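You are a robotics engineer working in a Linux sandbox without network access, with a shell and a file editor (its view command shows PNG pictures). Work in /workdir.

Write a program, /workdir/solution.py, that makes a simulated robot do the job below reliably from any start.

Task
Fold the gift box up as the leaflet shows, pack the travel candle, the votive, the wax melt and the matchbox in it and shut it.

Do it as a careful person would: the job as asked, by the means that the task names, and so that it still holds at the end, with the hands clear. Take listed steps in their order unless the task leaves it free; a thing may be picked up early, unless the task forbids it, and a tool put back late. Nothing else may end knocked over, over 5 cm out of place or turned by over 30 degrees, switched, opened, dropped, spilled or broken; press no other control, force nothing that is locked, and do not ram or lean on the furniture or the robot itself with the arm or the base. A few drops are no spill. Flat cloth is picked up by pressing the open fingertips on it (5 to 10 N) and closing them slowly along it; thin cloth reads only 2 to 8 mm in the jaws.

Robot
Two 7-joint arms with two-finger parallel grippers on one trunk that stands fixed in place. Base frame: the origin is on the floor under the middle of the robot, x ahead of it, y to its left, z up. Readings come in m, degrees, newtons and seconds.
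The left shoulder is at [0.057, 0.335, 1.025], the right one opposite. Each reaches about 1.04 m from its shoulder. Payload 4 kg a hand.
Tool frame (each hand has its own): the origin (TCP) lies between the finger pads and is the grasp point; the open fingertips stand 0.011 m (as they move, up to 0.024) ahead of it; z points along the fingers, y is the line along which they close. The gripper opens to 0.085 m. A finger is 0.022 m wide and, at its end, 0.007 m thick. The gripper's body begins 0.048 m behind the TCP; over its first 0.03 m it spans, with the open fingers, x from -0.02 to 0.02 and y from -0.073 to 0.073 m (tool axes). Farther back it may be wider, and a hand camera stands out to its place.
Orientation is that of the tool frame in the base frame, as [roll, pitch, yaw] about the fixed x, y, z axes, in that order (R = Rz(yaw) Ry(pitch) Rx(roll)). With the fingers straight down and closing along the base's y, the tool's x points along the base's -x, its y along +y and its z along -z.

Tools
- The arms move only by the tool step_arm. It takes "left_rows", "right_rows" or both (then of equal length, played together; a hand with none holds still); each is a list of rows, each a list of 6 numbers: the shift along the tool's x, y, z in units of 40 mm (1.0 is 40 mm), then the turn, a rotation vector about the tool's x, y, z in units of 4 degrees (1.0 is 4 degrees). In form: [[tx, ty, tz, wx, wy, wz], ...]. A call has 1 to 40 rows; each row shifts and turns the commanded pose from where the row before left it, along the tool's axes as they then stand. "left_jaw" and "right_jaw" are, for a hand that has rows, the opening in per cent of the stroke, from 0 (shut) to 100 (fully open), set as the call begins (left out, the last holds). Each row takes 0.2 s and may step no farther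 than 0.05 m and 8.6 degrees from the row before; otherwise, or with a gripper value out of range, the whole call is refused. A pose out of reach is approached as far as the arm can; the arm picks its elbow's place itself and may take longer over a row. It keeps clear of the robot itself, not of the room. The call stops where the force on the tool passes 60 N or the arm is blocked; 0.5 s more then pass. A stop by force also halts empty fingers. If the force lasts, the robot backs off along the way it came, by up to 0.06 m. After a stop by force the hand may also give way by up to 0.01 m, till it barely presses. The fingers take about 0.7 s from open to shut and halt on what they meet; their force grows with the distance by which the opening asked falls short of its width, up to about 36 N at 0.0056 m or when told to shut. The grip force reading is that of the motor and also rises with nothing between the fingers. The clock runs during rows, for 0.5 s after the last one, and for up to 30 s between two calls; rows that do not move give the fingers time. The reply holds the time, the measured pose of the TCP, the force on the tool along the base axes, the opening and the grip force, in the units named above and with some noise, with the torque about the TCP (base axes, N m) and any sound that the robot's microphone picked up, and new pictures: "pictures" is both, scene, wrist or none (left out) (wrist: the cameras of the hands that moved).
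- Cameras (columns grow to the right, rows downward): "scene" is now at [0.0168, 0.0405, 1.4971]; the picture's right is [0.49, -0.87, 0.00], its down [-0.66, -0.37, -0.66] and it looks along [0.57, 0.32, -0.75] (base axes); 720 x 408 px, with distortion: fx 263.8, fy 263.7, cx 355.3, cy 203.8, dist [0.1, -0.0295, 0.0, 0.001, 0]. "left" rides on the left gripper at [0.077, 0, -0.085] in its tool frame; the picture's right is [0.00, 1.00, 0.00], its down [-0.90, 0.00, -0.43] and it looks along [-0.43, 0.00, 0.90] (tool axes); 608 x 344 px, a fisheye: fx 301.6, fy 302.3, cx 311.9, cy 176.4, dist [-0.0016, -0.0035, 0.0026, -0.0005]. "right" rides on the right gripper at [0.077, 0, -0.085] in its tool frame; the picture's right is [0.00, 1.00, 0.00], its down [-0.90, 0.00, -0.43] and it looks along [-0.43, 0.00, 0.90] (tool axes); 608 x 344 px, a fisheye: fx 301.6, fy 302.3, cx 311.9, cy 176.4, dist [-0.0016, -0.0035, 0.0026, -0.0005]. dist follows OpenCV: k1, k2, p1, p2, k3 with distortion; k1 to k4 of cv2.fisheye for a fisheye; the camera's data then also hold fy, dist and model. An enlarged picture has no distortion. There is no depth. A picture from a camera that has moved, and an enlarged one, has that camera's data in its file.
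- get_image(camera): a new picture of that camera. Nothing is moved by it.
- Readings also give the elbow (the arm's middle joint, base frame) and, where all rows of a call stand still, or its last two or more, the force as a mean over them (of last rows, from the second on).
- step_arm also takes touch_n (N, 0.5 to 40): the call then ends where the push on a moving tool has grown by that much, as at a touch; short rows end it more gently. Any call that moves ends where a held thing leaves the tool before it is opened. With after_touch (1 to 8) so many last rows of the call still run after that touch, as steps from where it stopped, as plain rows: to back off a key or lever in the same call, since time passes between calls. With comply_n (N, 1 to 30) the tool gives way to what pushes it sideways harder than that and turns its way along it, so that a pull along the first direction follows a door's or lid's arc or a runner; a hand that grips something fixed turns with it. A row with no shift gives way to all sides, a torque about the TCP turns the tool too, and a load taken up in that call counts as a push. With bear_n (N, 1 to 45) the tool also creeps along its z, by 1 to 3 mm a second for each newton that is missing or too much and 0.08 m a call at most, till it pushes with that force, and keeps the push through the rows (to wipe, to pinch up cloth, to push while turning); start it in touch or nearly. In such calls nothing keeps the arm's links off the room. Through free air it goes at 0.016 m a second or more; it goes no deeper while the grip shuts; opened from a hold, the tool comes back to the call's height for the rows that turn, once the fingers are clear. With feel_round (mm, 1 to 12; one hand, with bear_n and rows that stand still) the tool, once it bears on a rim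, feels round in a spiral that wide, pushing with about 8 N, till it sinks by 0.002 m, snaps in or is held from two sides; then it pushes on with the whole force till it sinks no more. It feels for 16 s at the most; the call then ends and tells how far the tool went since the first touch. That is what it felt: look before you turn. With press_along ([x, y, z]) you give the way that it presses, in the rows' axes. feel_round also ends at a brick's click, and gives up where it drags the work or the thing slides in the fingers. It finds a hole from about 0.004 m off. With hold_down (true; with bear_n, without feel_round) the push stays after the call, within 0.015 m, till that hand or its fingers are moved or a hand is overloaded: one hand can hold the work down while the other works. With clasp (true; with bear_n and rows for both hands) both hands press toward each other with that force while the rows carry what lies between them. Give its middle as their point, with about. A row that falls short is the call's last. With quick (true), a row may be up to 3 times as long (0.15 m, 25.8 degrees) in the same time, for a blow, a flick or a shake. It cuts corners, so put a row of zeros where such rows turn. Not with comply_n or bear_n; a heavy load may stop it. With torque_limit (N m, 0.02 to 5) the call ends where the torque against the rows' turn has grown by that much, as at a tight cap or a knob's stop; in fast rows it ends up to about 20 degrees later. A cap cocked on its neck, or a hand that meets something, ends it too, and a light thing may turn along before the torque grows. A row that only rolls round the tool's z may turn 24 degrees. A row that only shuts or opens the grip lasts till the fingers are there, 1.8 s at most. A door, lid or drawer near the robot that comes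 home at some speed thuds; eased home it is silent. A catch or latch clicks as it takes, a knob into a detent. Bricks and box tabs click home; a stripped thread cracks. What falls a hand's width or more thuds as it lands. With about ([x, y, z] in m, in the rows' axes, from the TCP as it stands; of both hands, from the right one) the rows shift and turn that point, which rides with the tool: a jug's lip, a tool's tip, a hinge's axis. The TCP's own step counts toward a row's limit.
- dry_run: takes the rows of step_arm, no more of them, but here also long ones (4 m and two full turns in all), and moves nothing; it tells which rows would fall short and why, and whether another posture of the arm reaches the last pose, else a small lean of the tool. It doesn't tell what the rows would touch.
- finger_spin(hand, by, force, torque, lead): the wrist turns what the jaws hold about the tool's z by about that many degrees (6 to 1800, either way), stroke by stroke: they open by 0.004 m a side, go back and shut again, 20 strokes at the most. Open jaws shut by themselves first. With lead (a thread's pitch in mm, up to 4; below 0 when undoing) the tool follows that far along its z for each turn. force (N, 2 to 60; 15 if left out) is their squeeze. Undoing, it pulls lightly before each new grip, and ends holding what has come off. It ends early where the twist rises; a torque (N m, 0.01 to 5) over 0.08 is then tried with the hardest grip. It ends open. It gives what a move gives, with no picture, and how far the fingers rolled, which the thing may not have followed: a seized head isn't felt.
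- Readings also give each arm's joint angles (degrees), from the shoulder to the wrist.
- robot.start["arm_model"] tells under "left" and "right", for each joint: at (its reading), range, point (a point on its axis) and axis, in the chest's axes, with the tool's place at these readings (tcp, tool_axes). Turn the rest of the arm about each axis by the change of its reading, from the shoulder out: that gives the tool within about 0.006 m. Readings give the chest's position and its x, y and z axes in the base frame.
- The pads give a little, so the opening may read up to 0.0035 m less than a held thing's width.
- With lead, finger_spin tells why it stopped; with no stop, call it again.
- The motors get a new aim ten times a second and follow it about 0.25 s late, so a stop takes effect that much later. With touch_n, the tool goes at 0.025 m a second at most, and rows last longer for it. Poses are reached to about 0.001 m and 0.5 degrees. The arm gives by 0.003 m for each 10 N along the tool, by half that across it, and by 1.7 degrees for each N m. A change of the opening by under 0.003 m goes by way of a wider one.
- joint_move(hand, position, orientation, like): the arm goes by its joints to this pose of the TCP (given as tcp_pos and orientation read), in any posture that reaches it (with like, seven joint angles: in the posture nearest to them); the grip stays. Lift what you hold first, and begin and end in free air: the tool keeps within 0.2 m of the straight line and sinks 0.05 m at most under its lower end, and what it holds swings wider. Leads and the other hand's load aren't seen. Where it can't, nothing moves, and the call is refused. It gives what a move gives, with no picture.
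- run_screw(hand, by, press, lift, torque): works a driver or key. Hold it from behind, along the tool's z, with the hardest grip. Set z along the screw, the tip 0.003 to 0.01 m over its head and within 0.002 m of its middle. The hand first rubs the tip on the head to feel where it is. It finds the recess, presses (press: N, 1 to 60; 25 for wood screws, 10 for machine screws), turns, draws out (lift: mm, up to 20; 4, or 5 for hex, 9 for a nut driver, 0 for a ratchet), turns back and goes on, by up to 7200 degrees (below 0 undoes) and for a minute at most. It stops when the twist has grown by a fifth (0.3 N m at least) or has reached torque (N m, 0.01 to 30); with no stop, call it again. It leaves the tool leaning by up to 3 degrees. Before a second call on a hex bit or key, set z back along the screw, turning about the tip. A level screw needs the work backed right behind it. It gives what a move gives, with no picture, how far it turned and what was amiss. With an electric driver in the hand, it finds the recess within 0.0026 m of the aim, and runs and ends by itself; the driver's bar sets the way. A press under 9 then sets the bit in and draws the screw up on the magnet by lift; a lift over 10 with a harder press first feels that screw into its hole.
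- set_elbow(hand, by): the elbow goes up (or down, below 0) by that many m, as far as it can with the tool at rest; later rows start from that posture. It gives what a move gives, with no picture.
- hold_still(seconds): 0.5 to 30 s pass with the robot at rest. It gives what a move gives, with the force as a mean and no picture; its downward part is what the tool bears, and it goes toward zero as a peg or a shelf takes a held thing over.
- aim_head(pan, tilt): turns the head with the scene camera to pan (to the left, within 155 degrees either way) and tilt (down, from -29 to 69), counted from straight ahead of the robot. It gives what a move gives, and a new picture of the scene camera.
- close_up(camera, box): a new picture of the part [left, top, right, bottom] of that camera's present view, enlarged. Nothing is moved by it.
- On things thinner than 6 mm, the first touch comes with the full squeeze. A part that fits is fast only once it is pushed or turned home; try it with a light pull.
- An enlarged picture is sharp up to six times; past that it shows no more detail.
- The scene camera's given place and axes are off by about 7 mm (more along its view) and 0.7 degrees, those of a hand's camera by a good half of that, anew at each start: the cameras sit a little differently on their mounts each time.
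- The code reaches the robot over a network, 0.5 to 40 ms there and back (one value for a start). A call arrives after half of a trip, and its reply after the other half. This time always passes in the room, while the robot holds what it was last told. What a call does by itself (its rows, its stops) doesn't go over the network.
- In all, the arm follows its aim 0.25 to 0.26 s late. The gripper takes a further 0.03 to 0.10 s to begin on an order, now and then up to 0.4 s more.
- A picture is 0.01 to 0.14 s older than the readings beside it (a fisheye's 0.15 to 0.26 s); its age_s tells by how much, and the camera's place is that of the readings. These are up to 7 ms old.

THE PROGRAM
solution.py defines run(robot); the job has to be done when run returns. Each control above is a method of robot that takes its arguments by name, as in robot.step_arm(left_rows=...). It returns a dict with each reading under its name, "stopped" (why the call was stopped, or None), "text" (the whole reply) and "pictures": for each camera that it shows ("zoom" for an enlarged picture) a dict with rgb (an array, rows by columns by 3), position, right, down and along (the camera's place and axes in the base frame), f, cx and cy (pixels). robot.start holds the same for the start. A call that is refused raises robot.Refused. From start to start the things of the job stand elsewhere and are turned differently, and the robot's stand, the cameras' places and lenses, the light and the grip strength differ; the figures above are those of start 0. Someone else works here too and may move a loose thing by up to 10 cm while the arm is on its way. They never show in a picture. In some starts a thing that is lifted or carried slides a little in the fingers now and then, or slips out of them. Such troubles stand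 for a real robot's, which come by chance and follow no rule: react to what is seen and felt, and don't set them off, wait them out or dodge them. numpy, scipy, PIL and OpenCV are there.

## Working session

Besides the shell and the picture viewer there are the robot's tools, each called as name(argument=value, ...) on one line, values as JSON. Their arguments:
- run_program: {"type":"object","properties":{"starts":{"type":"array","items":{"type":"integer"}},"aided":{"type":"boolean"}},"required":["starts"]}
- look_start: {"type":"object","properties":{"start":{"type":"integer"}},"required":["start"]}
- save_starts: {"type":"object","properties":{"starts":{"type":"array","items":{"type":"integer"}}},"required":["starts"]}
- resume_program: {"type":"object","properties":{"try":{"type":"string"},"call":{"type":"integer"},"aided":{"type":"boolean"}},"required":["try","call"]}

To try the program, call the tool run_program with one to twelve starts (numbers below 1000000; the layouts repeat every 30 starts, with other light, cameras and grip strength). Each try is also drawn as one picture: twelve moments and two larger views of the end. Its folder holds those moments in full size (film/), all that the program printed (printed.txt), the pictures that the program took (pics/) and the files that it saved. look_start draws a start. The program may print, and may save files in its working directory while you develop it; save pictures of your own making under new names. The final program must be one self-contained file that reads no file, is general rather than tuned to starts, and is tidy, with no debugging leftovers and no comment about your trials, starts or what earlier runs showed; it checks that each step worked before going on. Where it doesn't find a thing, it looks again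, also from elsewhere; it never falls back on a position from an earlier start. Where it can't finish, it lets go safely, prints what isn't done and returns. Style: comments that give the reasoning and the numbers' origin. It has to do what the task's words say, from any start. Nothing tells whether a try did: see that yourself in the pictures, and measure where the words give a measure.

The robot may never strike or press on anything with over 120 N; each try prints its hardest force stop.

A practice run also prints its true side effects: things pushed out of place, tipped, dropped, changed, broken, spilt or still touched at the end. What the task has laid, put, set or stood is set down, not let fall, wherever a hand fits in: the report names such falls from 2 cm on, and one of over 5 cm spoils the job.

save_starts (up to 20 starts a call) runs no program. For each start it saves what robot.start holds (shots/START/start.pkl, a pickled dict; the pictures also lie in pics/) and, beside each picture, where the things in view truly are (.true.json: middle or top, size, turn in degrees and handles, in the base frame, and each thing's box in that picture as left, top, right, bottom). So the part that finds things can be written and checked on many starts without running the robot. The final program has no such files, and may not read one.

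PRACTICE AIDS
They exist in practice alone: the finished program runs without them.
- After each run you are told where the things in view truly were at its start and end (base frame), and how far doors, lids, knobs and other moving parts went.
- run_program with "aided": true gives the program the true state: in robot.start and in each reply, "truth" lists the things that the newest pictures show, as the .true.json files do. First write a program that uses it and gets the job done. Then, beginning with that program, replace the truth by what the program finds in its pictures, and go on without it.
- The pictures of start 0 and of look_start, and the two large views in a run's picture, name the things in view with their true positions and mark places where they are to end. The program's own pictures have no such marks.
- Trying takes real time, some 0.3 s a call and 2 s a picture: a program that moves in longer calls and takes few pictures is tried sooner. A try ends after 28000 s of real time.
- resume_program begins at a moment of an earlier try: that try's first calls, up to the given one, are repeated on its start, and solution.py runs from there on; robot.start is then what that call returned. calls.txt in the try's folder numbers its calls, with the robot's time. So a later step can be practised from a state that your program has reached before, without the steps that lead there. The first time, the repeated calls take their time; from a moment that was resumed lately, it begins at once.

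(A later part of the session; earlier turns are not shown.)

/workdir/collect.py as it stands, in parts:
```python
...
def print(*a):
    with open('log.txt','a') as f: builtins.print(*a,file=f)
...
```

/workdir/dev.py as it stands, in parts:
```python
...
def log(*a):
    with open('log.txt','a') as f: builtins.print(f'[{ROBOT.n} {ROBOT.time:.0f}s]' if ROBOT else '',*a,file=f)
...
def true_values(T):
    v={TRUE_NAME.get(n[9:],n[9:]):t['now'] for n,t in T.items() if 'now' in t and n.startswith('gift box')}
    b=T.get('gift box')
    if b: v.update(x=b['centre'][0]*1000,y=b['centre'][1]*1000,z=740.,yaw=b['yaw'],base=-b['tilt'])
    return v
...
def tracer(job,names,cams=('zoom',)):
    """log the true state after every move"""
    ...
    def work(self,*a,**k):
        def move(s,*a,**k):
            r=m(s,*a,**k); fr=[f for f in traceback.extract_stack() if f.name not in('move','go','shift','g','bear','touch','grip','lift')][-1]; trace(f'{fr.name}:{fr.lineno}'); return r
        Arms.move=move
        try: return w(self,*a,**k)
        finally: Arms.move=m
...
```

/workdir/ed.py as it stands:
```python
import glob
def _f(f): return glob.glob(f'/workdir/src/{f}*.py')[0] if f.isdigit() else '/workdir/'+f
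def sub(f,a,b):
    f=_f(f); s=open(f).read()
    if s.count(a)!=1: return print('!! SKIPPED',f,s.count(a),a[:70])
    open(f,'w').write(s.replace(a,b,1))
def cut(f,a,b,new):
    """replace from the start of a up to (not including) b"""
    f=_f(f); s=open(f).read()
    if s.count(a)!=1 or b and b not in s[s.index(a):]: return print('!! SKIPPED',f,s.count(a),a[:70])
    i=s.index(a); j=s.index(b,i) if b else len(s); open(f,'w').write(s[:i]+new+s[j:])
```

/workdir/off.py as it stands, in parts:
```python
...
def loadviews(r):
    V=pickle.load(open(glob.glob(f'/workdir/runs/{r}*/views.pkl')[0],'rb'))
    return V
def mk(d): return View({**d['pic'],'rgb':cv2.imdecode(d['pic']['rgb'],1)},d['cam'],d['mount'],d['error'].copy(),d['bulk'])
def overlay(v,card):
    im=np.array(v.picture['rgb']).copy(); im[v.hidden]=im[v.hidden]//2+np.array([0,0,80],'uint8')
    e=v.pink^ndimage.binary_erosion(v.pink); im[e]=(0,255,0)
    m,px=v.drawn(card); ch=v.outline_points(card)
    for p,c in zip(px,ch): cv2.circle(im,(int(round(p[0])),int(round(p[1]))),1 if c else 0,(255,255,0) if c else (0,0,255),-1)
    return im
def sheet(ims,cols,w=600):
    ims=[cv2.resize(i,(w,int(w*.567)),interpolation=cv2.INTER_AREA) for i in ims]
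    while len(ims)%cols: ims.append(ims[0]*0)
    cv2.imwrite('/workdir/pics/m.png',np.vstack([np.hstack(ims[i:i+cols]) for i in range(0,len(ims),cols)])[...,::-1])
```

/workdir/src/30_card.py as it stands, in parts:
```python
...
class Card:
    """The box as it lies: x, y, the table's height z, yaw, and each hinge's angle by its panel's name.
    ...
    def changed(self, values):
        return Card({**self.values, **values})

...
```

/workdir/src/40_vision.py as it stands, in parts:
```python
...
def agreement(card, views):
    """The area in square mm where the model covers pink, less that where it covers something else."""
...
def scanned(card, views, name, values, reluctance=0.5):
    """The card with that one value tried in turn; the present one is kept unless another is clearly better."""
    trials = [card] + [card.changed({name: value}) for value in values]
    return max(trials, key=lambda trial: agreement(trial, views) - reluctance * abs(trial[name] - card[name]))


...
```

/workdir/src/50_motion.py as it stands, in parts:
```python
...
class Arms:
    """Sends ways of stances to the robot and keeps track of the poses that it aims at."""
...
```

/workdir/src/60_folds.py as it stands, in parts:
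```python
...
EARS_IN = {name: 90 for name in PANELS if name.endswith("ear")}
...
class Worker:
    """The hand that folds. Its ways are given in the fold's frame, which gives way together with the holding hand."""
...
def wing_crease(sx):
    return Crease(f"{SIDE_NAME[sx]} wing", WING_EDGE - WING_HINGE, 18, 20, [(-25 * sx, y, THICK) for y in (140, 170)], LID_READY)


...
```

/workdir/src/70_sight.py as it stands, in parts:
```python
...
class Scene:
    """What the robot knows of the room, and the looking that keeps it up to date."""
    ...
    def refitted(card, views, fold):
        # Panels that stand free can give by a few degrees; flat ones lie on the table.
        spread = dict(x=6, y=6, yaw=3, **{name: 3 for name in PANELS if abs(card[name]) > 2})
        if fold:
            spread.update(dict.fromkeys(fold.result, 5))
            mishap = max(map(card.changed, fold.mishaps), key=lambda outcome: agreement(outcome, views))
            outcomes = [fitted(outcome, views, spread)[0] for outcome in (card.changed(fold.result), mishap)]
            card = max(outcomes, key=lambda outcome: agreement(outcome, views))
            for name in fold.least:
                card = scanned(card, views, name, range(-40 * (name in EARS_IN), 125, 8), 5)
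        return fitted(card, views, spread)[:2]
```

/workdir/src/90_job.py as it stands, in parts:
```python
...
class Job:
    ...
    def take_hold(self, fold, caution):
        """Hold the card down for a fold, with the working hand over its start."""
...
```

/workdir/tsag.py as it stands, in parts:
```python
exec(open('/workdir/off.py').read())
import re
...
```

```bash
cd /workdir; cat src/30_*; ./L 75 10 v | cut -c1-250 | head -30;  ./L 66 17 v | cut -c1-250 | head -30
```

```text
# ---------------------------------------------------------------------------------------------
# The card
# ---------------------------------------------------------------------------------------------

# The flat blank in its own frame: the origin under the middle of the base, y toward the lid,
# z up. Measured in hand-camera pictures laid flat onto the table's plane.
THICK = 3.0
SIDE_HINGE, SIDE_EDGE, EAR_HINGE = 71.5, 106.2, 60.7
FRONT_HINGE, TOP_HINGE, INNER_HINGE, INNER_EDGE = -64.0, -99.2, -105.9, -138.2
BACK_HINGE, LID_HINGE, FLAP_HINGE, FLAP_EDGE = 64.2, 99.1, 217.3, 243.8
WING_HINGE, WING_EDGE = 67.0, 93.5
WALL_HEIGHT = 38.0
SIDE_NAME = {-1: "left", 1: "right"}


def symmetric(*right_half):
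    return list(right_half) + [(-x, y) for x, y in right_half[::-1]]


def card_panels():
    """Each panel's parent, a point on its hinge, the way it extends from there, and its outline."""
    panels = {
        "base": (None, (0, 0), (0, 1), symmetric((SIDE_HINGE, FRONT_HINGE), (SIDE_HINGE, BACK_HINGE))),
        "front": ("base", (0, FRONT_HINGE), (0, -1), symmetric((SIDE_HINGE, FRONT_HINGE), (SIDE_HINGE, TOP_HINGE))),
        "top": ("front", (0, TOP_HINGE), (0, -1), symmetric((68, TOP_HINGE), (68, INNER_HINGE))),
        "inner": ("top", (0, INNER_HINGE), (0, -1),
                  symmetric((68, INNER_HINGE), (65.2, INNER_EDGE), (57.5, INNER_EDGE), (53.5, -141.2),
                            (25, -141.2), (20.5, INNER_EDGE))),
        "back": ("base", (0, BACK_HINGE), (0, 1), symmetric((SIDE_HINGE, BACK_HINGE), (SIDE_HINGE, LID_HINGE))),
        "lid": ("back", (0, LID_HINGE), (0, 1), symmetric((WING_HINGE, LID_HINGE), (WING_HINGE, FLAP_HINGE))),
        "flap": ("lid", (0, FLAP_HINGE), (0, 1), symmetric((62, FLAP_HINGE), (50.5, FLAP_EDGE))),
    }
    wall = [(SIDE_HINGE, -EAR_HINGE), (SIDE_EDGE, -EAR_HINGE), (SIDE_EDGE, EAR_HINGE), (SIDE_HINGE, EAR_HINGE)]
    ear = [(74.5, EAR_HINGE), (104.1, EAR_HINGE), (104.1, 84), (94.3, 103.8), (74.5, 103.8)]
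    wing = [(WING_HINGE, 105), (76, 109.3), (86, 120.5), (WING_EDGE, 135), (WING_EDGE, 200.3), (WING_HINGE, 210.7)]
    for sx, name in SIDE_NAME.items():
        panels[f"{name} side"] = ("base", (sx * SIDE_HINGE, 0), (sx, 0), np.multiply(wall, (sx, 1)))
        panels[f"{name} wing"] = ("lid", (sx * WING_HINGE, 0), (sx, 0), np.multiply(wing, (sx, 1)))
        for sy, end in ((-1, "front"), (1, "back")):
            panels[f"{name} {end} ear"] = (f"{name} side", (0, sy * EAR_HINGE), (0, sy), np.multiply(ear, (sx, sy)))
    return {name: (parent, vec(*hinge, THICK / 2), np.cross(vec(*out, 0), UP),
                   np.c_[outline, np.zeros(len(outline))])
            for name, (parent, hinge, out, outline) in panels.items()}


PANELS = card_panels()


def panel_cover(outline, spacing=9):
    """Points that cover a panel, for clearances."""
    low, high = outline.min(0), outline.max(0)
    contour = outline[:, :2].astype(np.float32)
    grid = [(x, y, 0) for x in np.arange(low[0], high[0], spacing) for y in np.arange(low[1], high[1], spacing)
            if cv2.pointPolygonTest(contour, (x, y), False) > 0]
    return np.vstack([along_outline(outline, spacing), outline] + grid) + UP * THICK / 2


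PANEL_COVER = {name: panel_cover(panel[3]) for name, panel in PANELS.items()}


class Card:
    """The box as it lies: x, y, the table's height z, yaw, and each hinge's angle by its panel's name.

    The angle of "base" is the body's tilt, which is below 0 when its front is off the table.
    """

    def __init__(self, values):
        self.values = {**dict.fromkeys(PANELS, 0.0), **values}

    def __getitem__(self, name):
        return self.values[name]

    def changed(self, values):
        return Card({**self.values, **values})

    def frame(self):
        return vec(self["x"], self["y"], self["z"], self["yaw"])

    def maps(self):
        """For each panel, the rotation and shift that take its flat points to the base frame."""
        turns = turn(np.array([panel[2] * self[name] for name, panel in PANELS.items()]))
        maps = {None: (turn_about(UP, self["yaw"]), self.frame()[:3])}
        for (name, (parent, hinge, _, _)), fold in zip(PANELS.items(), turns):
            axes, shift = maps[parent]
            maps[name] = (axes @ fold, shift + axes @ (hinge - fold @ hinge))
        del maps[None]
        lowest = min((PANELS[name][3] @ maps[name][0][2] + maps[name][1][2]).min() for name in ("base", "lid"))
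        return {name: (axes, shift + UP * (self["z"] - lowest)) for name, (axes, shift) in maps.items()}

    def lid_frame(self):
        """The level frame in which the lid has its flat coordinates, were it pressed to the table."""
        axes, shift = self.maps()["lid"]
        hinge = axes @ (EY * LID_HINGE) + shift - toward(self["yaw"] + 90) * LID_HINGE
        return vec(hinge[0], hinge[1], self["z"], self["yaw"])

    def points(self, names=PANELS):
        maps = self.maps()
        return np.vstack([PANEL_COVER[name] @ maps[name][0].T + maps[name][1] for name in names])


def lid_point(back, lid, distance):
    """(y, z) in the box's frame of a point in the lid's plane, that far from the lid's hinge."""
    wall = (LID_HINGE - BACK_HINGE) * toward(back) + distance * toward(back + lid)
    return vec(BACK_HINGE + wall[0], THICK / 2 + wall[1])


/workdir/runs/073_start75
[335 598s] STEP 10 fold_next fold up the right wing
[337 605s] set_elbow left
[340 605s] look3 preview 0.92 at [402 -73 195] err [1 -1.7] -0.1 front=89 top=87 inner=92 back=10 lid=14 flap=60 LS=89 LFE=89 LBE=91 RS=85/89 RFE=89 RBE=90
[344 611s] look1 1.00 at [404 -78 195] err [0.8 0.8] 0.7 base=-22 front=90 top=87 inner=92 back=10 lid=13 flap=61 LS=89 LFE=89 LBE=91 RS=85/89 RFE=89 RBE=90
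[344 611s] hold 1.1s worker left cam 0.0 margin 16 holder [-25.2 160 8.6] [15.2 -32.4 -44.7] [0.4 1.1 23.2]
[358 631s] look3 0.93 at [406 -73 195] err [0.4 -1.3] 0.2 front=89 top=87 inner=92 back=11 lid=13 flap=60 LS=90 LFE=89 LBE=91 RS=85/89 RW=88/92 RFE=89 RBE=90
[358 631s] STEP 11 fold_next fold up the left wing
[361 639s] set_elbow left
[364 639s] look3 preview 0.83 at [406 -73 195] err [1.2 -0.9] -0.5 front=91 top=87 inner=92 back=11 lid=13 flap=60 LS=89 LFE=89 LBE=91 RS=85/89 RW=88/92 RFE=89 RBE=90
[368 644s] look1 0.99 at [405 -80 196] err [-2.1 -1.3] -0.5 base=-23 front=91 top=87 inner=92 back=11 lid=12 flap=61 LS=90 LFE=89 LBE=91 RS=85/89 RW=88/92 RFE=89 RBE=90
[368 644s] hold 0.7s worker right cam 180.0 margin 16 holder [15.4 145.4 8.6] [-35.9 2.9 -164.8] [1 -0 20]
[382 665s] look3 0.82 at [404 -72 195] err [1.8 0.8] -0.4 front=93/89 top=87 inner=92 back=11 lid=13 flap=61/59 LS=88 LW=48/91 LFE=89 LBE=91 RS=85/89 RW=88/92 RFE=89 RBE=90
[386 666s] look3 preview 0.82 at [403 -73 195] err [0.5 0.1] -0.1 front=94/89 top=87 inner=92 back=13 lid=11 flap=62/59 LS=87 LW=49/91 LFE=89 LBE=91 RS=85/89 RW=88/92 RFE=89 RBE=90
[390 672s] look1 0.98 at [403 -81 195] err [-1.4 -0.7] -0.4 base=-24 front=93/89 top=87 inner=92 back=13 lid=11 flap=62/59 LS=88 LW=52/91 LFE=89 LBE=91 RS=85/89 RW=88/92 RFE=89 RBE=90
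[390 672s] hold 0.7s worker right cam 180.0 margin 16 holder [14.6 174.4 8.5] [-36 3.2 -165.2] [-0.3 1.9 20.2]
[399 685s] look3 0.82 at [403 -74 196] err [-0 0.5] -0.7 front=95/89 top=87 inner=92 back=13 lid=11 flap=63/59 LS=86/89 LW=55/97 LFE=89 LBE=91 RS=86/89 RW=88/92 RFE=89 RBE=90
[403 687s] look3 preview 0.86 at [402 -74 196] err [-0.6 -0.1] -0.7 front=94/89 top=87 inner=92 back=13 lid=11 flap=63/59 LS=87 LW=55/97 LFE=89 LBE=91 RS=86/89 RW=88/92 RFE=89 RBE=90
[407 693s] look1 0.99 at [403 -82 196] err [-1.6 -1.9] -1.3 base=-24 front=93/89 top=87 inner=92 back=13 lid=12 flap=63/59 LS=87 LW=55/97 LFE=89 LBE=91 RS=86/89 RW=88/92 RFE=89 RBE=90
[407 693s] hold 0.6s worker right cam 180.0 margin 16 holder [14.9 174.8 8.6] [-36 2.8 -164.7] [1.2 -0.2 19.2]
[416 705s] look3 0.89 at [402 -76 197] err [-0.8 -1.3] -2.1 front=95/89 top=87 inner=92 back=11 lid=12 flap=66/59 LS=88 LW=46/100 LFE=89 LBE=91 RS=86/88 RW=88/92 RFE=89 RBE=90
[420 707s] look3 preview 0.92 at [402 -77 197] err [-0.5 -3] -1.7 front=93/89 top=87 inner=92 back=12 lid=12 flap=66/59 LS=86/89 LW=47/100 LFE=89 LBE=91 RS=86/88 RW=88/92 RFE=89 RBE=90
[424 713s] look1 1.00 at [403 -83 196] err [-1.5 -3] -1.1 base=-24 front=92/89 top=87 inner=92 back=13 lid=12 flap=66/59 LS=87 LW=48/100 LFE=89 LBE=91 RS=86/88 RW=88/92 RFE=89 RBE=90
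[424 713s] hold 0.7s worker right cam 180.0 margin 16 holder [17.6 174.3 8.6] [-35.8 2.1 -163] [0.5 0.7 19.8]
[433 724s] look3 0.88 at [402 -76 197] err [-0.7 -1.9] -1.8 front=94/89 top=87 inner=92 back=11 lid=12 flap=68/59 LS=89 LW=45/101 LFE=89 LBE=91 RS=86/88 RW=89/92 RFE=89 RBE=90
[433 724s] FAILED Failed('the card did not stay folded' fold_next:2107 < attempt:2113 < run:2233
/workdir/runs/073_start66
[466 797s] STEP 17 fold_next shut the lid
[468 805s] set_elbow left
[469 806s] set_elbow right
[472 806s] look3 preview 0.92 at [548 154 197] err [0.3 2.2] -0.2 front=86/89 top=86/91 inner=92/88 back=43 lid=26 flap=59 LS=92/89 LW=93 LFE=89 LBE=94 RS=87 RW=92 RFE=89 RBE=89/92
[476 812s] look1 0.99 at [547 154 198] err [-0.3 2.3] -0.8 front=86/89 top=86/91 inner=92/88 back=43 lid=25 flap=60/58 LS=92/89 LW=93 LFE=89 LBE=94 RS=87 RW=92 RFE=89 RBE=89/92
[476 812s] hold 0.6s worker right cam 180 margin 9 holder [-21.8 -67.9 34.1] [-8.3 26.7 107.2] [-0.4 0.5 16.7]
[490 837s] look3 0.88 at [548 155 197] err [0.9 3.3] -0.1 front=88 top=86/91 inner=92/88 back=49/51 lid=41 flap=57 LS=92/89 LW=93 LFE=89 LBE=94/98 RS=84/89 RW=92 RFE=89 RBE=89/92
[494 840s] look3 preview 0.89 at [548 155 197] err [1.2 3.2] -0.1 front=88 top=86/91 inner=92/88 back=49 lid=41 flap=57 LS=93/89 LW=93 LFE=89 LBE=94/98 RS=85/89 RW=92 RFE=89 RBE=89/92
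[498 845s] look1 0.92 at [547 156 198] err [0.1 4.7] -1.2 front=88 top=86/91 inner=92/88 back=48/51 lid=41 flap=57 LS=92/89 LW=93 LFE=89 LBE=94 RS=85/89 RW=92 RFE=89 RBE=89/92
[498 845s] hold 0.7s worker right cam 180 margin 8 holder [-25.5 -65.1 34.6] [-8.2 26.7 107.2] [-0.4 0.6 16.7]
[512 871s] look3 0.86 at [548 155 197] err [1.1 3.1] -0.3 front=89 top=86/91 inner=92/88 back=48/52 lid=44/41 flap=56/87 LS=93/89 LW=93 LFE=89 LBE=94/91 RS=85/89 RW=92 RFE=89 RBE=89/92
[516 874s] look3 preview 0.88 at [548 155 197] err [0.6 3.2] -0.2 front=89 top=86/91 inner=92/88 back=48/52 lid=44/41 flap=57/87 LS=92/89 LW=93 LFE=89 LBE=94/91 RS=85/89 RW=92 RFE=89 RBE=89/92
[520 880s] look1 0.95 at [546 156 198] err [-0.3 4] -1.4 front=89 top=86/91 inner=92/88 back=48/52 lid=43/41 flap=57/87 LS=92/89 LW=93 LFE=89 LBE=94/91 RS=85/89 RW=92 RFE=89 RBE=89/92
[520 880s] hold 0.7s worker right cam 180 margin 8 holder [-25 -64 34.9] [-8.5 26.7 107.4] [-0.5 0.9 16.7]
[534 906s] look3 0.88 at [547 154 197] err [0.4 3.3] -0.5 front=88 top=86/91 inner=92/87 back=48 lid=46 flap=57/80 LS=92/89 LW=93 LFE=89 LBE=94 RS=85/89 RW=91 RFE=89 RBE=89
[538 909s] look3 preview 0.91 at [548 154 197] err [0.4 2.8] -0.4 front=88 top=86/91 inner=92/87 back=48 lid=46 flap=58/80 LS=92/89 LW=93 LFE=89 LBE=94 RS=86/89 RW=91 RFE=89 RBE=89
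[542 915s] look1 0.95 at [547 154 199] err [-0.3 3.8] -1.6 front=88 top=86/91 inner=92/87 back=47 lid=45 flap=58/80 LS=92/89 LW=93 LFE=89 LBE=94 RS=86/89 RW=91 RFE=89 RBE=89
[542 915s] hold 0.8s worker right cam 180 margin 9 holder [-25.8 -64 35.5] [-8.3 26.8 107.6] [-0.7 1.1 16.8]
[556 941s] look3 0.86 at [548 153 197] err [0.6 2.5] -0.4 front=86/89 top=86/92 inner=92/87 back=52 lid=44 flap=62/80 LS=92/89 LW=93 LFE=89 LBE=94 RS=84/89 RW=91 RFE=89 RBE=89/92
[556 941s] FAILED Failed('the card did not stay folded' fold_next:2107 < attempt:2113 < run:2233
```

```bash
cd /workdir; cat > t75.py <<'E'
exec(open('/workdir/off.py').read())
ims=[]
V=loadviews('073_start75')
D=[d for d in V if 379<d['n']<=382]
views=[mk(d) for d in D]
card=Card(D[0]['card'])
tv=true_values(D[-1]['truth']); tc=card.changed({k:v for k,v in tv.items() if k not in('z',)})
for a in range(30,125,8): print(a,[round(agreement(tc.changed({'left wing':a}),[v])-agreement(tc.changed({'left wing':91}),[v])) for v in views])
ims=[overlay(v,tc) for v in views]
V=loadviews('073_start66')
D=[d for d in V if 487<d['n']<=490]
ims+=[np.array(mk(d).picture['rgb']) for d in D]
sheet(ims,3,600)
E
python3 t75.py; sed -n 476,490p runs/073_start66/calls.txt | tr '\n' ';'
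```

```text
30 [-142, -655, 12]
38 [-69, -238, 12]
46 [-17, 105, 12]
54 [27, -53, 12]
62 [37, -47, 12]
70 [47, -44, 12]
78 [32, -31, 12]
86 [17, -18, 12]
94 [-22, 0, -37]
102 [-80, 23, -124]
110 [-148, 35, -202]
118 [-257, 65, -234]
476 811.7 s get_image;477 820.4 s step_arm;478 822.5 s step_arm;479 823.5 s step_arm;480 824.6 s step_arm;481 826.1 s step_arm;482 827.2 s step_arm;483 828.1 s step_arm;484 829.3 s step_arm;485 835.8 s step_arm;486 836.7 s step_arm;487 837.4 s step_arm;488 837.4 s get_image;489 837.5 s get_image;490 837.6 s close_up;
```

View /workdir/pics/m.png

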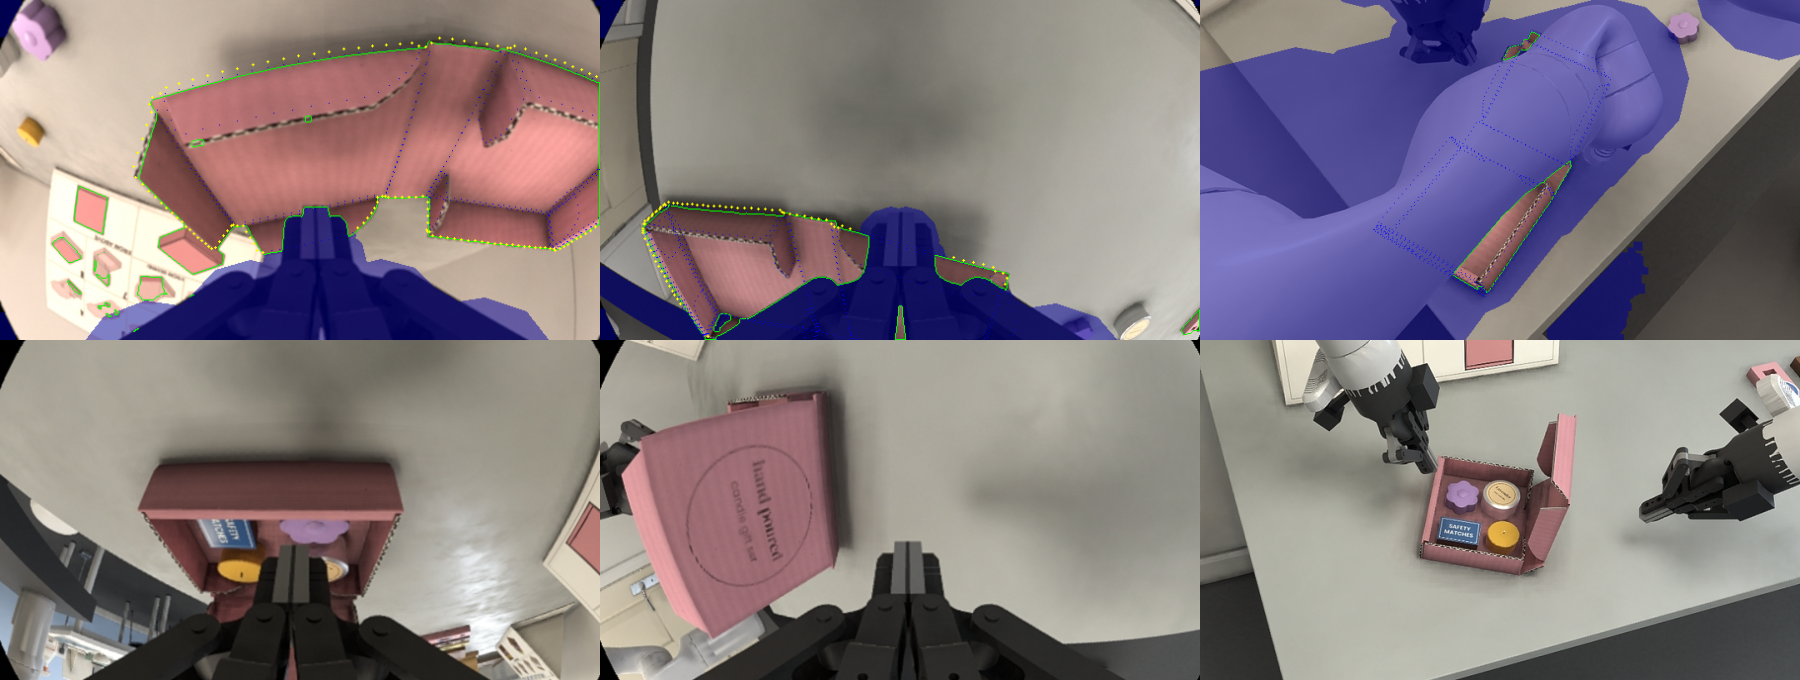

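```bash
cd /workdir; python3 - <<'E'
from ed import *
sub('70','''            for name in fold.least:
                card = scanned(card, views, name, range(-40 * (name in EARS_IN), 125, 8), 5)
''','''            # The longer a panel's edge, the more area a slight misfit adds, and the more it takes to tell.
            for name in fold.least:
                card = scanned(card, views, name, *((range(-40, 125, 8), 5) if name in EARS_IN else (range(0, 125, 8), 14)))
''')
E
cat > t75.py <<'E'
exec(open('/workdir/off.py').read())
V=loadviews('073_start75')
for n in (382,399,416,433):
    D=[d for d in V if n-3<d['n']<=n]
    views=[mk(d) for d in D]
    card=Card(D[0]['card'])
    c,sh=Scene.refitted(card,views,wing_crease(-1)); print(n,c['left wing'],sh)
E
python3 t75.py; cat x3.py; ls runs/073_start66/ck_1[5-7]*; cat B
```

```text
382 91.20958296887679 0.801980198019802
399 55.25711647766918 0.8202247191011236
416 46.29652292764252 0.893048128342246
433 45.33312293320118 0.8789473684210526
_init=Job.__init__
def __init__(job,robot):
    _init(job,robot)
    trace=tracer(job,['front','top','inner'],('zoom',)); go=Worker.go; w=Front.work
    def split(self,way,opening=None,**o):
        r=go(self,way,opening,**o)
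        if o.get('step') in (8,5,3,2): trace('T%d'%o['step'])
        return r
    def work(self,worker):
        Worker.go=split
        try: return w(self,worker)
        finally: Worker.go=go
    Front.work=work
Job.__init__=__init__
runs/073_start66/ck_15_423.bin
runs/073_start66/ck_16_439.bin
runs/073_start66/ck_17_466.bin
#!/usr/bin/env python3
"""B [until=N] [from=RUN:STEP] [exp=file] -> builds solution.py for development"""
import sys,glob,base64
o=dict(a.split('=') for a in sys.argv[1:])
s=''.join(open(f).read().rstrip('\n')+'\n\n\n' for f in sorted(glob.glob('/workdir/src/*.py'))).rstrip('\n')+'\n'
if 'final' not in o:
    s+=open('/workdir/dev.py').read()
    if 'until' in o: s+=f"UNTIL={o['until']}\n"
    if 'exp' in o: s+=open('/workdir/'+o['exp']).read()
    if 'from' in o:
        r,k=o['from'].split(':'); f=glob.glob(f'/workdir/runs/{r}*/ck_{int(k):02d}_*.bin')[0]; n=int(o.get("call",f.split("_")[-1][:-4]))
        s+=f"RESUME=({int(k)},{n},{base64.b64encode(open(f,'rb').read())!r})\n"; print(f.split('/')[-2],'call',n)
open('/workdir/solution.py','w').write(s); compile(s,'s','exec')
```

```bash
cd /workdir; python3 - <<'E'
from ed import *
sub('70','''            card = max(outcomes, key=lambda outcome: agreement(outcome, views))
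''','''            card = outcomes[agreement(outcomes[1], views) > agreement(outcomes[0], views) + 400]  # less is noise
''')
E
python3 t75.py; cat > x4.py <<'E'
def EXPERIMENT(job):
    trace=tracer(job,['base','back','lid','flap','left wing','right wing','left side','right side'],('zoom','left','right'))
    go=Worker.go
    def split(self,way,opening=None,**o):
        for p in way:
            r=go(self,[p],opening,**o); trace('go')
        return r
    Worker.go=split
    fold=job.folds[0]; w=job.take_hold(fold,0); trace('held')
    m=Arms.move
    def move(s,ways,*a,**k):
        r=m(s,ways,*a,**k)
        if len(ways)==2: trace('tuck')
        return r
    Arms.move=move
    fold.work(w); trace('end')
E
./B from=073_start66:17 exp=x4.py
```

```text
073_start66 call 466
Traceback (most recent call last):
  File "/workdir/t75.py", line 7, in <module>
    c,sh=Scene.refitted(card,views,wing_crease(-1)); print(n,c['left wing'],sh)
         ~~~~~~~~~~~~~~^^^^^^^^^^^^^^^^^^^^^^^^^^^^
  File "<string>", line 1631, in refitted
TypeError: list indices must be integers or slices, not numpy.bool
```

resume_program(try="073_start66", call=466, aided=true)

```text
start 66: the program ran to its end; ended at 859 s after 116 calls; force stops 0; side effects: gift front is still touched; gift roll is still touched; picture: runs/074_start66/film.png
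truly, at the start (base frame, m): gift box middle [0.545, 0.231, 0.741], turned 154.0 degrees; travel candle middle [0.359, 0.25, 0.753], turned 127.0 degrees; gift box inside top [0.544, 0.229, 0.743], turned 154.0 degrees; votive middle [0.624, -0.061, 0.754], turned -67.0 degrees; wax melt middle [0.39, 0.173, 0.749], turned 44.0 degrees; matchbox middle [0.815, -0.077, 0.748], turned -156.0 degrees; gift box right front ear middle [0.502, 0.343, 0.741], turned to 0.0 degrees (shut 90.0, open 0.0); gift box wall top middle [0.591, 0.323, 0.741], turned to 0.0 degrees (shut 90.0, open 0.0); gift box inner wall middle [0.6, 0.341, 0.741], turned to 0.0 degrees (shut 90.0, open 0.0); gift box front wall middle [0.581, 0.304, 0.741], turned to -0.0 degrees (shut 90.0, open 0.0); gift box right side middle [0.465, 0.27, 0.741], turned to 0.0 degrees (shut 90.0, open 0.0); gift box right back ear middle [0.43, 0.197, 0.741], turned to 0.0 degrees (shut 90.0, open 0.0); gift box left front ear middle [0.661, 0.265, 0.741], turned to 0.0 degrees (shut 90.0, open 0.0); gift box back wall middle [0.509, 0.157, 0.741], turned to -0.0 degrees (shut 90.0, open 0.0); gift box left side middle [0.625, 0.191, 0.741], turned to 0.0 degrees (shut 90.0, open 0.0); leaflet middle [0.816, 0.386, 0.873], turned -50.0 degrees
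truly, at the end (base frame, m): gift box middle [0.548, 0.152, 0.741], turned -164.0 degrees; travel candle middle [0.585, 0.137, 0.756], turned -109.0 degrees; gift box inside top [0.549, 0.15, 0.743], turned -164.0 degrees; votive middle [0.529, 0.111, 0.757], turned 27.0 degrees; wax melt middle [0.568, 0.184, 0.752], turned -104.0 degrees; matchbox middle [0.512, 0.164, 0.751], turned -74.0 degrees; gift box wall top middle [0.531, 0.211, 0.776], turned to 91.2 degrees (shut 90.0, open 0.0); gift box front wall middle [0.53, 0.214, 0.759], turned to 89.2 degrees (shut 90.0, open 0.0); gift box inner wall middle [0.532, 0.207, 0.759], turned to 87.6 degrees (shut 90.0, open 0.0); gift box left front ear middle [0.58, 0.225, 0.759], turned to 89.4 degrees (shut 90.0, open 0.0); gift box right front ear middle [0.483, 0.196, 0.759], turned to 89.4 degrees (shut 90.0, open 0.0); gift box left side middle [0.617, 0.172, 0.759], turned to 89.1 degrees (shut 90.0, open 0.0); gift box lid middle [0.572, 0.071, 0.828], turned to 39.9 degrees (shut 90.0, open 0.0); gift box right side middle [0.48, 0.132, 0.759], turned to 89.1 degrees (shut 90.0, open 0.0); gift box back wall middle [0.57, 0.08, 0.755], turned to 51.5 degrees (shut 90.0, open 0.0); gift box left lid wing middle [0.633, 0.102, 0.83], turned to 91.9 degrees (shut 90.0, open 0.0)
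truly, parts that move: gift box right front ear turns from 90 (shut) to 0 (open) degrees: 0 at the start, -78.9 to 172 on the way, 89.4 at the end; gift box wall top turns from 90 (shut) to 0 (open) degrees: 0 at the start, 0 to 98.1 on the way, 91.2 at the end; gift box inner wall turns from 90 (shut) to 0 (open) degrees: 0 at the start, 0 to 108.4 on the way, 87.6 at the end; gift box front wall turns from 90 (shut) to 0 (open) degrees: -0 at the start, -0 to 90.8 on the way, 89.2 at the end; gift box right side turns from 90 (shut) to 0 (open) degrees: 0 at the start, 0 to 161.8 on the way, 89.1 at the end; gift box right back ear turns from 90 (shut) to 0 (open) degrees: 0 at the start, -78.9 to 172 on the way, 91.5 at the end; gift box left front ear turns from 90 (shut) to 0 (open) degrees: 0 at the start, -78.9 to 172 on the way, 89.4 at the end; gift box back wall turns from 90 (shut) to 0 (open) degrees: -0 at the start, -0.3 to 91.4 on the way, 51.5 at the end
```

```bash
cd /workdir; ./L 66 0 v
```

```text
/workdir/runs/074_start66
[468 806s] set_elbow left
[469 808s] set_elbow right
[472 808s] look3 preview 0.91 at [548 155 197] err [0.3 2.6] 0.2 front=86/89 top=86/91 inner=92/88 back=44 lid=25 flap=59 LS=92/89 LW=93 LFE=89 LBE=94 RS=87 RW=92 RFE=89 RBE=89/92
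[476 814s] look1 0.93 at [547 155 198] err [0.1 2.7] -0.6 front=86/89 top=86/91 inner=92/88 back=44 lid=25 flap=60 LS=92/89 LW=93 LFE=89 LBE=94 RS=87 RW=92 RFE=89 RBE=89/92
[476 814s] hold 1.1s worker right cam 180 margin 9 holder [-21.4 -67.1 34.1] [-8.1 26.9 106.7] [-0.9 0.5 16.8]
[479 814s] held L[-21.9 -69.6 33.7]F[1 -1 17] R[0.7 194.1 68.1]F[-0 0 -0] w0.0,0.1 g16 base=0 back=44? lid=24 flap=58 LW=92 RW=93 LS=89 RS=89? box [0.3 2.6] 0.2
[483 817s] go L[-21.9 -69.7 33.7]F[0 -0 19] R[0.7 152.9 42.7]F[0 0 1] w0.0,0.1 g17 base=0 back=44? lid=24 flap=58 LW=92 RW=93 LS=89 RS=89? box [0.3 2.6] 0.2
[487 822s] go L[-22 -69.9 33.5]F[0 -0 19] R[0.4 93.7 42.2]F[1 1 -0] w0.0,0.1 g16 base=0 back=54 lid=32 flap=58? LW=92 RW=93 LS=89? RS=89? box [0.3 2.6] 0.2
[491 823s] go L[-21.9 -70 33.4]F[-1 -1 19] R[0.4 85.3 49]F[0 0 1] w0.0,0.1 g16 base=0 back=62 lid=32 flap=58? LW=92 RW=93 LS=89? RS=89? box [0.3 2.6] 0.2
[495 825s] go L[-22 -70 33.4]F[1 -2 19] R[0.1 73.6 51.7]F[-1 1 1] w0.0,0.1 g17 base=0 back=73 lid=33 flap=58? LW=92 RW=93 LS=89? RS=89? box [0.3 2.6] 0.2
[499 826s] go L[-22 -70 33.4]F[-0 -2 20] R[-0.1 62.4 51.1]F[0 1 1] w0.0,0.1 g16 base=0 back=83 lid=38 flap=58? LW=92 RW=93? LS=89? RS=89? box [0.3 2.6] 0.2
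[503 828s] go L[-22 -70 33.4]F[1 -2 20] R[-0.2 56.3 49.5]F[0 2 2] w0.0,0.1 g16 base=0 back=88 lid=43 flap=58? LW=92 RW=93? LS=89? RS=89? box [0.3 2.6] 0.2
[507 829s] go L[-22 -70 33.3]F[1 -2 20] R[0.4 41.8 51.7]F[-0 2 1] w0.0,0.1 g17 base=0 back=91 lid=56 flap=58 LW=92? RW=93? LS=89? RS=89? box [0.3 2.6] 0.2
[511 831s] go L[-22 -70.1 33.3]F[1 -2 19] R[0.5 34.1 53]F[0 2 2] w0.0,0.1 g17 base=0 back=91 lid=62 flap=58 LW=92? RW=93 LS=89? RS=89? box [0.3 2.6] 0.2
[515 832s] go L[-22 -70.1 33.3]F[1 -2 21] R[0.6 23.8 54.2]F[-2 1 1] w0.0,0.1 g16 base=0 back=91 lid=67 flap=58 LW=92 RW=93 LS=89? RS=89? box [0.3 2.6] 0.2
[519 834s] tuck L[-22.3 -70.7 34.4]F[0 -1 21] R[1.2 23.8 54]F[-0 1 1] w0.0,0.1 g16 base=0 back=91 lid=67 flap=58 LW=92 RW=93 LS=89? RS=89? box [0.3 2.6] 0.2
[523 835s] tuck L[-22.5 -70.7 37]F[2 -6 27] R[-0.2 22.7 55.6]F[1 5 5] w0.0,0.1 g17 base=0 back=91 lid=65 flap=81 LW=92 RW=93 LS=89? RS=89? box [0.3 2.6] 0.2
[527 837s] tuck L[-22.6 -70.7 37]F[0 -5 25] R[-1.3 16.1 49.4]F[1 3 5] w0.0,0.1 g16 base=0 back=91 lid=76 flap=88 LW=92 RW=93 LS=89? RS=89? box [0.3 2.6] 0.2
[531 838s] tuck L[-22.5 -70.8 35.9]F[1 -4 22] R[-1.9 15.4 49]F[3 6 9] w0.0,0.1 g16 base=0 back=91 lid=76 flap=87 LW=92 RW=93 LS=89? RS=89? box [0.3 2.6] 0.2
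[535 840s] tuck L[-22.7 -70.6 35.4]F[2 -4 20] R[-2.2 15 48.9]F[4 7 14] w0.0,0.1 g17 base=0 back=91 lid=76 flap=87 LW=92 RW=93 LS=89? RS=89? box [0.3 2.6] 0.2
[539 841s] tuck L[-23 -70.8 32.9]F[-1 -1 18] R[-2.3 14.8 48.8]F[3 7 13] w0.0,0.1 g17 base=0 back=91 lid=76 flap=84 LW=92 RW=93 LS=89? RS=89? box [0.3 2.6] 0.2
[543 843s] go L[-23 -70.9 32.8]F[0 -2 17] R[-0.8 22.1 54.8]F[-1 -1 1] w0.0,0.1 g16 base=0 back=86 lid=72 flap=58 LW=92 RW=93 LS=89? RS=89? box [0.3 2.6] 0.2
[547 844s] go L[-23 -70.9 32.8]F[0 -1 18] R[-0.6 33.3 53.5]F[0 0 2] w0.0,0.1 g16 base=0 back=84 lid=71 flap=58 LW=92 RW=93? LS=89? RS=89? box [0.3 2.6] 0.2
[551 846s] go L[-23 -70.9 32.8]F[-0 -3 18] R[-2 42.5 51.6]F[-1 0 2] w0.0,0.1 g16 base=0 back=83 lid=69 flap=58 LW=92 RW=93? LS=89? RS=89? box [0.3 2.6] 0.2
[555 847s] go L[-23 -71 32.7]F[0 -1 19] R[-0.5 54.8 49.8]F[1 -1 2] w0.0,0.1 g16 base=0 back=77 lid=66 flap=58 LW=92? RW=93? LS=89? RS=89? box [0.3 2.6] 0.2
[559 849s] go L[-23 -70.9 32.7]F[0 -2 18] R[-1.6 60.8 51.4]F[-0 2 2] w0.0,0.1 g16 base=0 back=75 lid=58 flap=58? LW=92 RW=93? LS=89? RS=89? box [0.3 2.6] 0.2
[563 850s] go L[-23 -71 32.7]F[1 -2 19] R[-1.3 72.9 50.3]F[-1 1 0] w0.0,0.1 g17 base=0 back=68 lid=48 flap=58? LW=92 RW=93? LS=89? RS=89? box [0.3 2.6] 0.2
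[567 852s] go L[-23 -71 32.7]F[1 -2 18] R[-1.2 84.5 48.7]F[-1 0 0] w0.0,0.1 g16 base=0 back=57 lid=43 flap=58? LW=92 RW=93 LS=89? RS=89? box [0.3 2.6] 0.2
[571 853s] go L[-23 -71 32.7]F[1 -2 19] R[-1.2 93.1 42.5]F[-0 -1 1] w0.0,0.1 g17 base=0 back=52 lid=40 flap=58? LW=92 RW=93 LS=89? RS=89? box [0.3 2.6] 0.2
[575 856s] go L[-21.8 -71.3 32.7]F[0 -2 17] R[-3.1 151.6 42.8]F[-0 0 -0] w0.0,0.1 g16 base=0 back=52 lid=40 flap=58? LW=92 RW=93 LS=89 RS=89? box [0.3 2.6] -0.8
[579 858s] go L[-21.9 -71.3 32.7]F[-1 -2 17] R[-3.2 191.1 65.2]F[-0 0 0] w0.0,0.1 g16 base=0 back=52 lid=40 flap=58? LW=92 RW=93? LS=89 RS=89 box [0.3 2.6] -0.8
[582 858s] end L[-21.9 -71.3 32.7]F[-1 -2 17] R[-3.2 191.1 65.2]F[-0 0 0] w0.0,0.1 g16 base=0 back=52 lid=40 flap=58? LW=92 RW=93? LS=89 RS=89 box [0.3 2.6] -0.8
```

```bash
cd /workdir; python3 - <<'E'
from ed import *
sub('70','''            card = outcomes[agreement(outcomes[1], views) > agreement(outcomes[0], views) + 400]  # less is noise
''','''            gain = agreement(outcomes[1], views) - agreement(outcomes[0], views)
            card = outcomes[1] if gain > 400 else outcomes[0]  # less than 4 square cm is noise
''')
import glob,re
for f in sorted(glob.glob('runs/0[67]*/log.txt')):
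    s=open(f).read()
    if 'shut the lid' not in s: continue
    s=s[s.index('shut the lid'):]; out=[]; err=None; pend=None
    for l in s.split('\n'):
        m=re.search(r'look3.*err \[\s*(\S+)\s+(\S+)\s*\] (\S+) (.*)',l)
        if m:
            if pend: out.append(pend+' -> '+' '.join(re.findall(r'(?:lid|flap)=\S+',m.group(4)))); pend=None
            err=m.groups()
        m=re.search(r'hold .*worker (\w+) cam (\S+).*holder \[\s*(\S+)\s+(\S+)\s+(\S+)\s*\] \[\s*(\S+)\s+(\S+)',l)
        if m and err: pend=f"{m[1][0]}{m[2]} x{m[3]} y{m[4]} err{err[1]} true{float(m[4])-float(err[1]):.1f} z{m[5]} lean{m[6]},{m[7]}"
    print(f[5:16],' | '.join(out))
E
python3 t75.py
```

```text
063_start60 r180 x-26.1 y-63.2 err-1. true-62.2 z38. lean-1.4,21.8 -> lid=42 flap=92/78 | r180 x-25.5 y-65. err-3.2 true-61.8 z37.7 lean-0.8,22. -> lid=38/41 flap=92/77 | r180 x-23.2 y-65.6 err-36.4 true-29.2 z24.6 lean0.1,22. -> lid=32/40 flap=91/78 | r180 x-23.3 y-64.5 err-35.1 true-29.4 z24.5 lean0.3,22. -> lid=38/41 flap=91/78
070_start62 r180 x-26.4 y-66.6 err0.4 true-67.0 z36.2 lean7.5,31.5 -> lid=49/46 flap=58/82 | r180 x-22.9 y-64.6 err1.3 true-65.9 z36.5 lean7.1,30.9 -> lid=94 flap=62/87
070_start64 r180 x-25.5 y-63.2 err-0.7 true-62.5 z38.4 lean7.2,31. -> lid=92 flap=85/89
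070_start72 r0 x24.3 y-65.1 err-0.3 true-64.8 z36.4 lean7.2,31.2 -> lid=39/45 flap=66/83 | r0 x25.1 y-64.6 err-0.9 true-63.7 z37.5 lean7.1,31.2 -> lid=95 flap=62/86
073_start63 r180 x-23.4 y-63.4 err0.2 true-63.6 z37.7 lean7.8,31.1 -> lid=98/93 flap=54/86
073_start66 r180 x-21.8 y-67.9 err2.2 true-70.1 z34.1 lean-8.3,26.7 -> lid=41 flap=57 | r180 x-25.5 y-65.1 err3.2 true-68.3 z34.6 lean-8.2,26.7 -> lid=44/41 flap=56/87 | r180 x-25. y-64. err3.2 true-67.2 z34.9 lean-8.5,26.7 -> lid=46 flap=57/80 | r180 x-25.8 y-64. err2.8 true-66.8 z35.5 lean-8.3,26.8 -> lid=44 flap=62/80
073_start67 r180 x26.7 y-62.7 err1.5 true-64.2 z37.7 lean15.5,28. -> lid=93 flap=85/88
073_start84 r180 x-25.4 y-63.3 err-1. true-62.3 z38.2 lean6.9,31.3 -> lid=99/95 flap=55/84
073_start85 r180 x-24.6 y-64.5 err1.2 true-65.7 z36.3 lean8.7,30.9 -> lid=89/92 flap=61/88
382 91.20958296887679 0.801980198019802
399 94.44465822349066 0.8409090909090909
416 93.80845141561305 0.8722222222222222
433 93.48536044994381 0.8810810810810811
```

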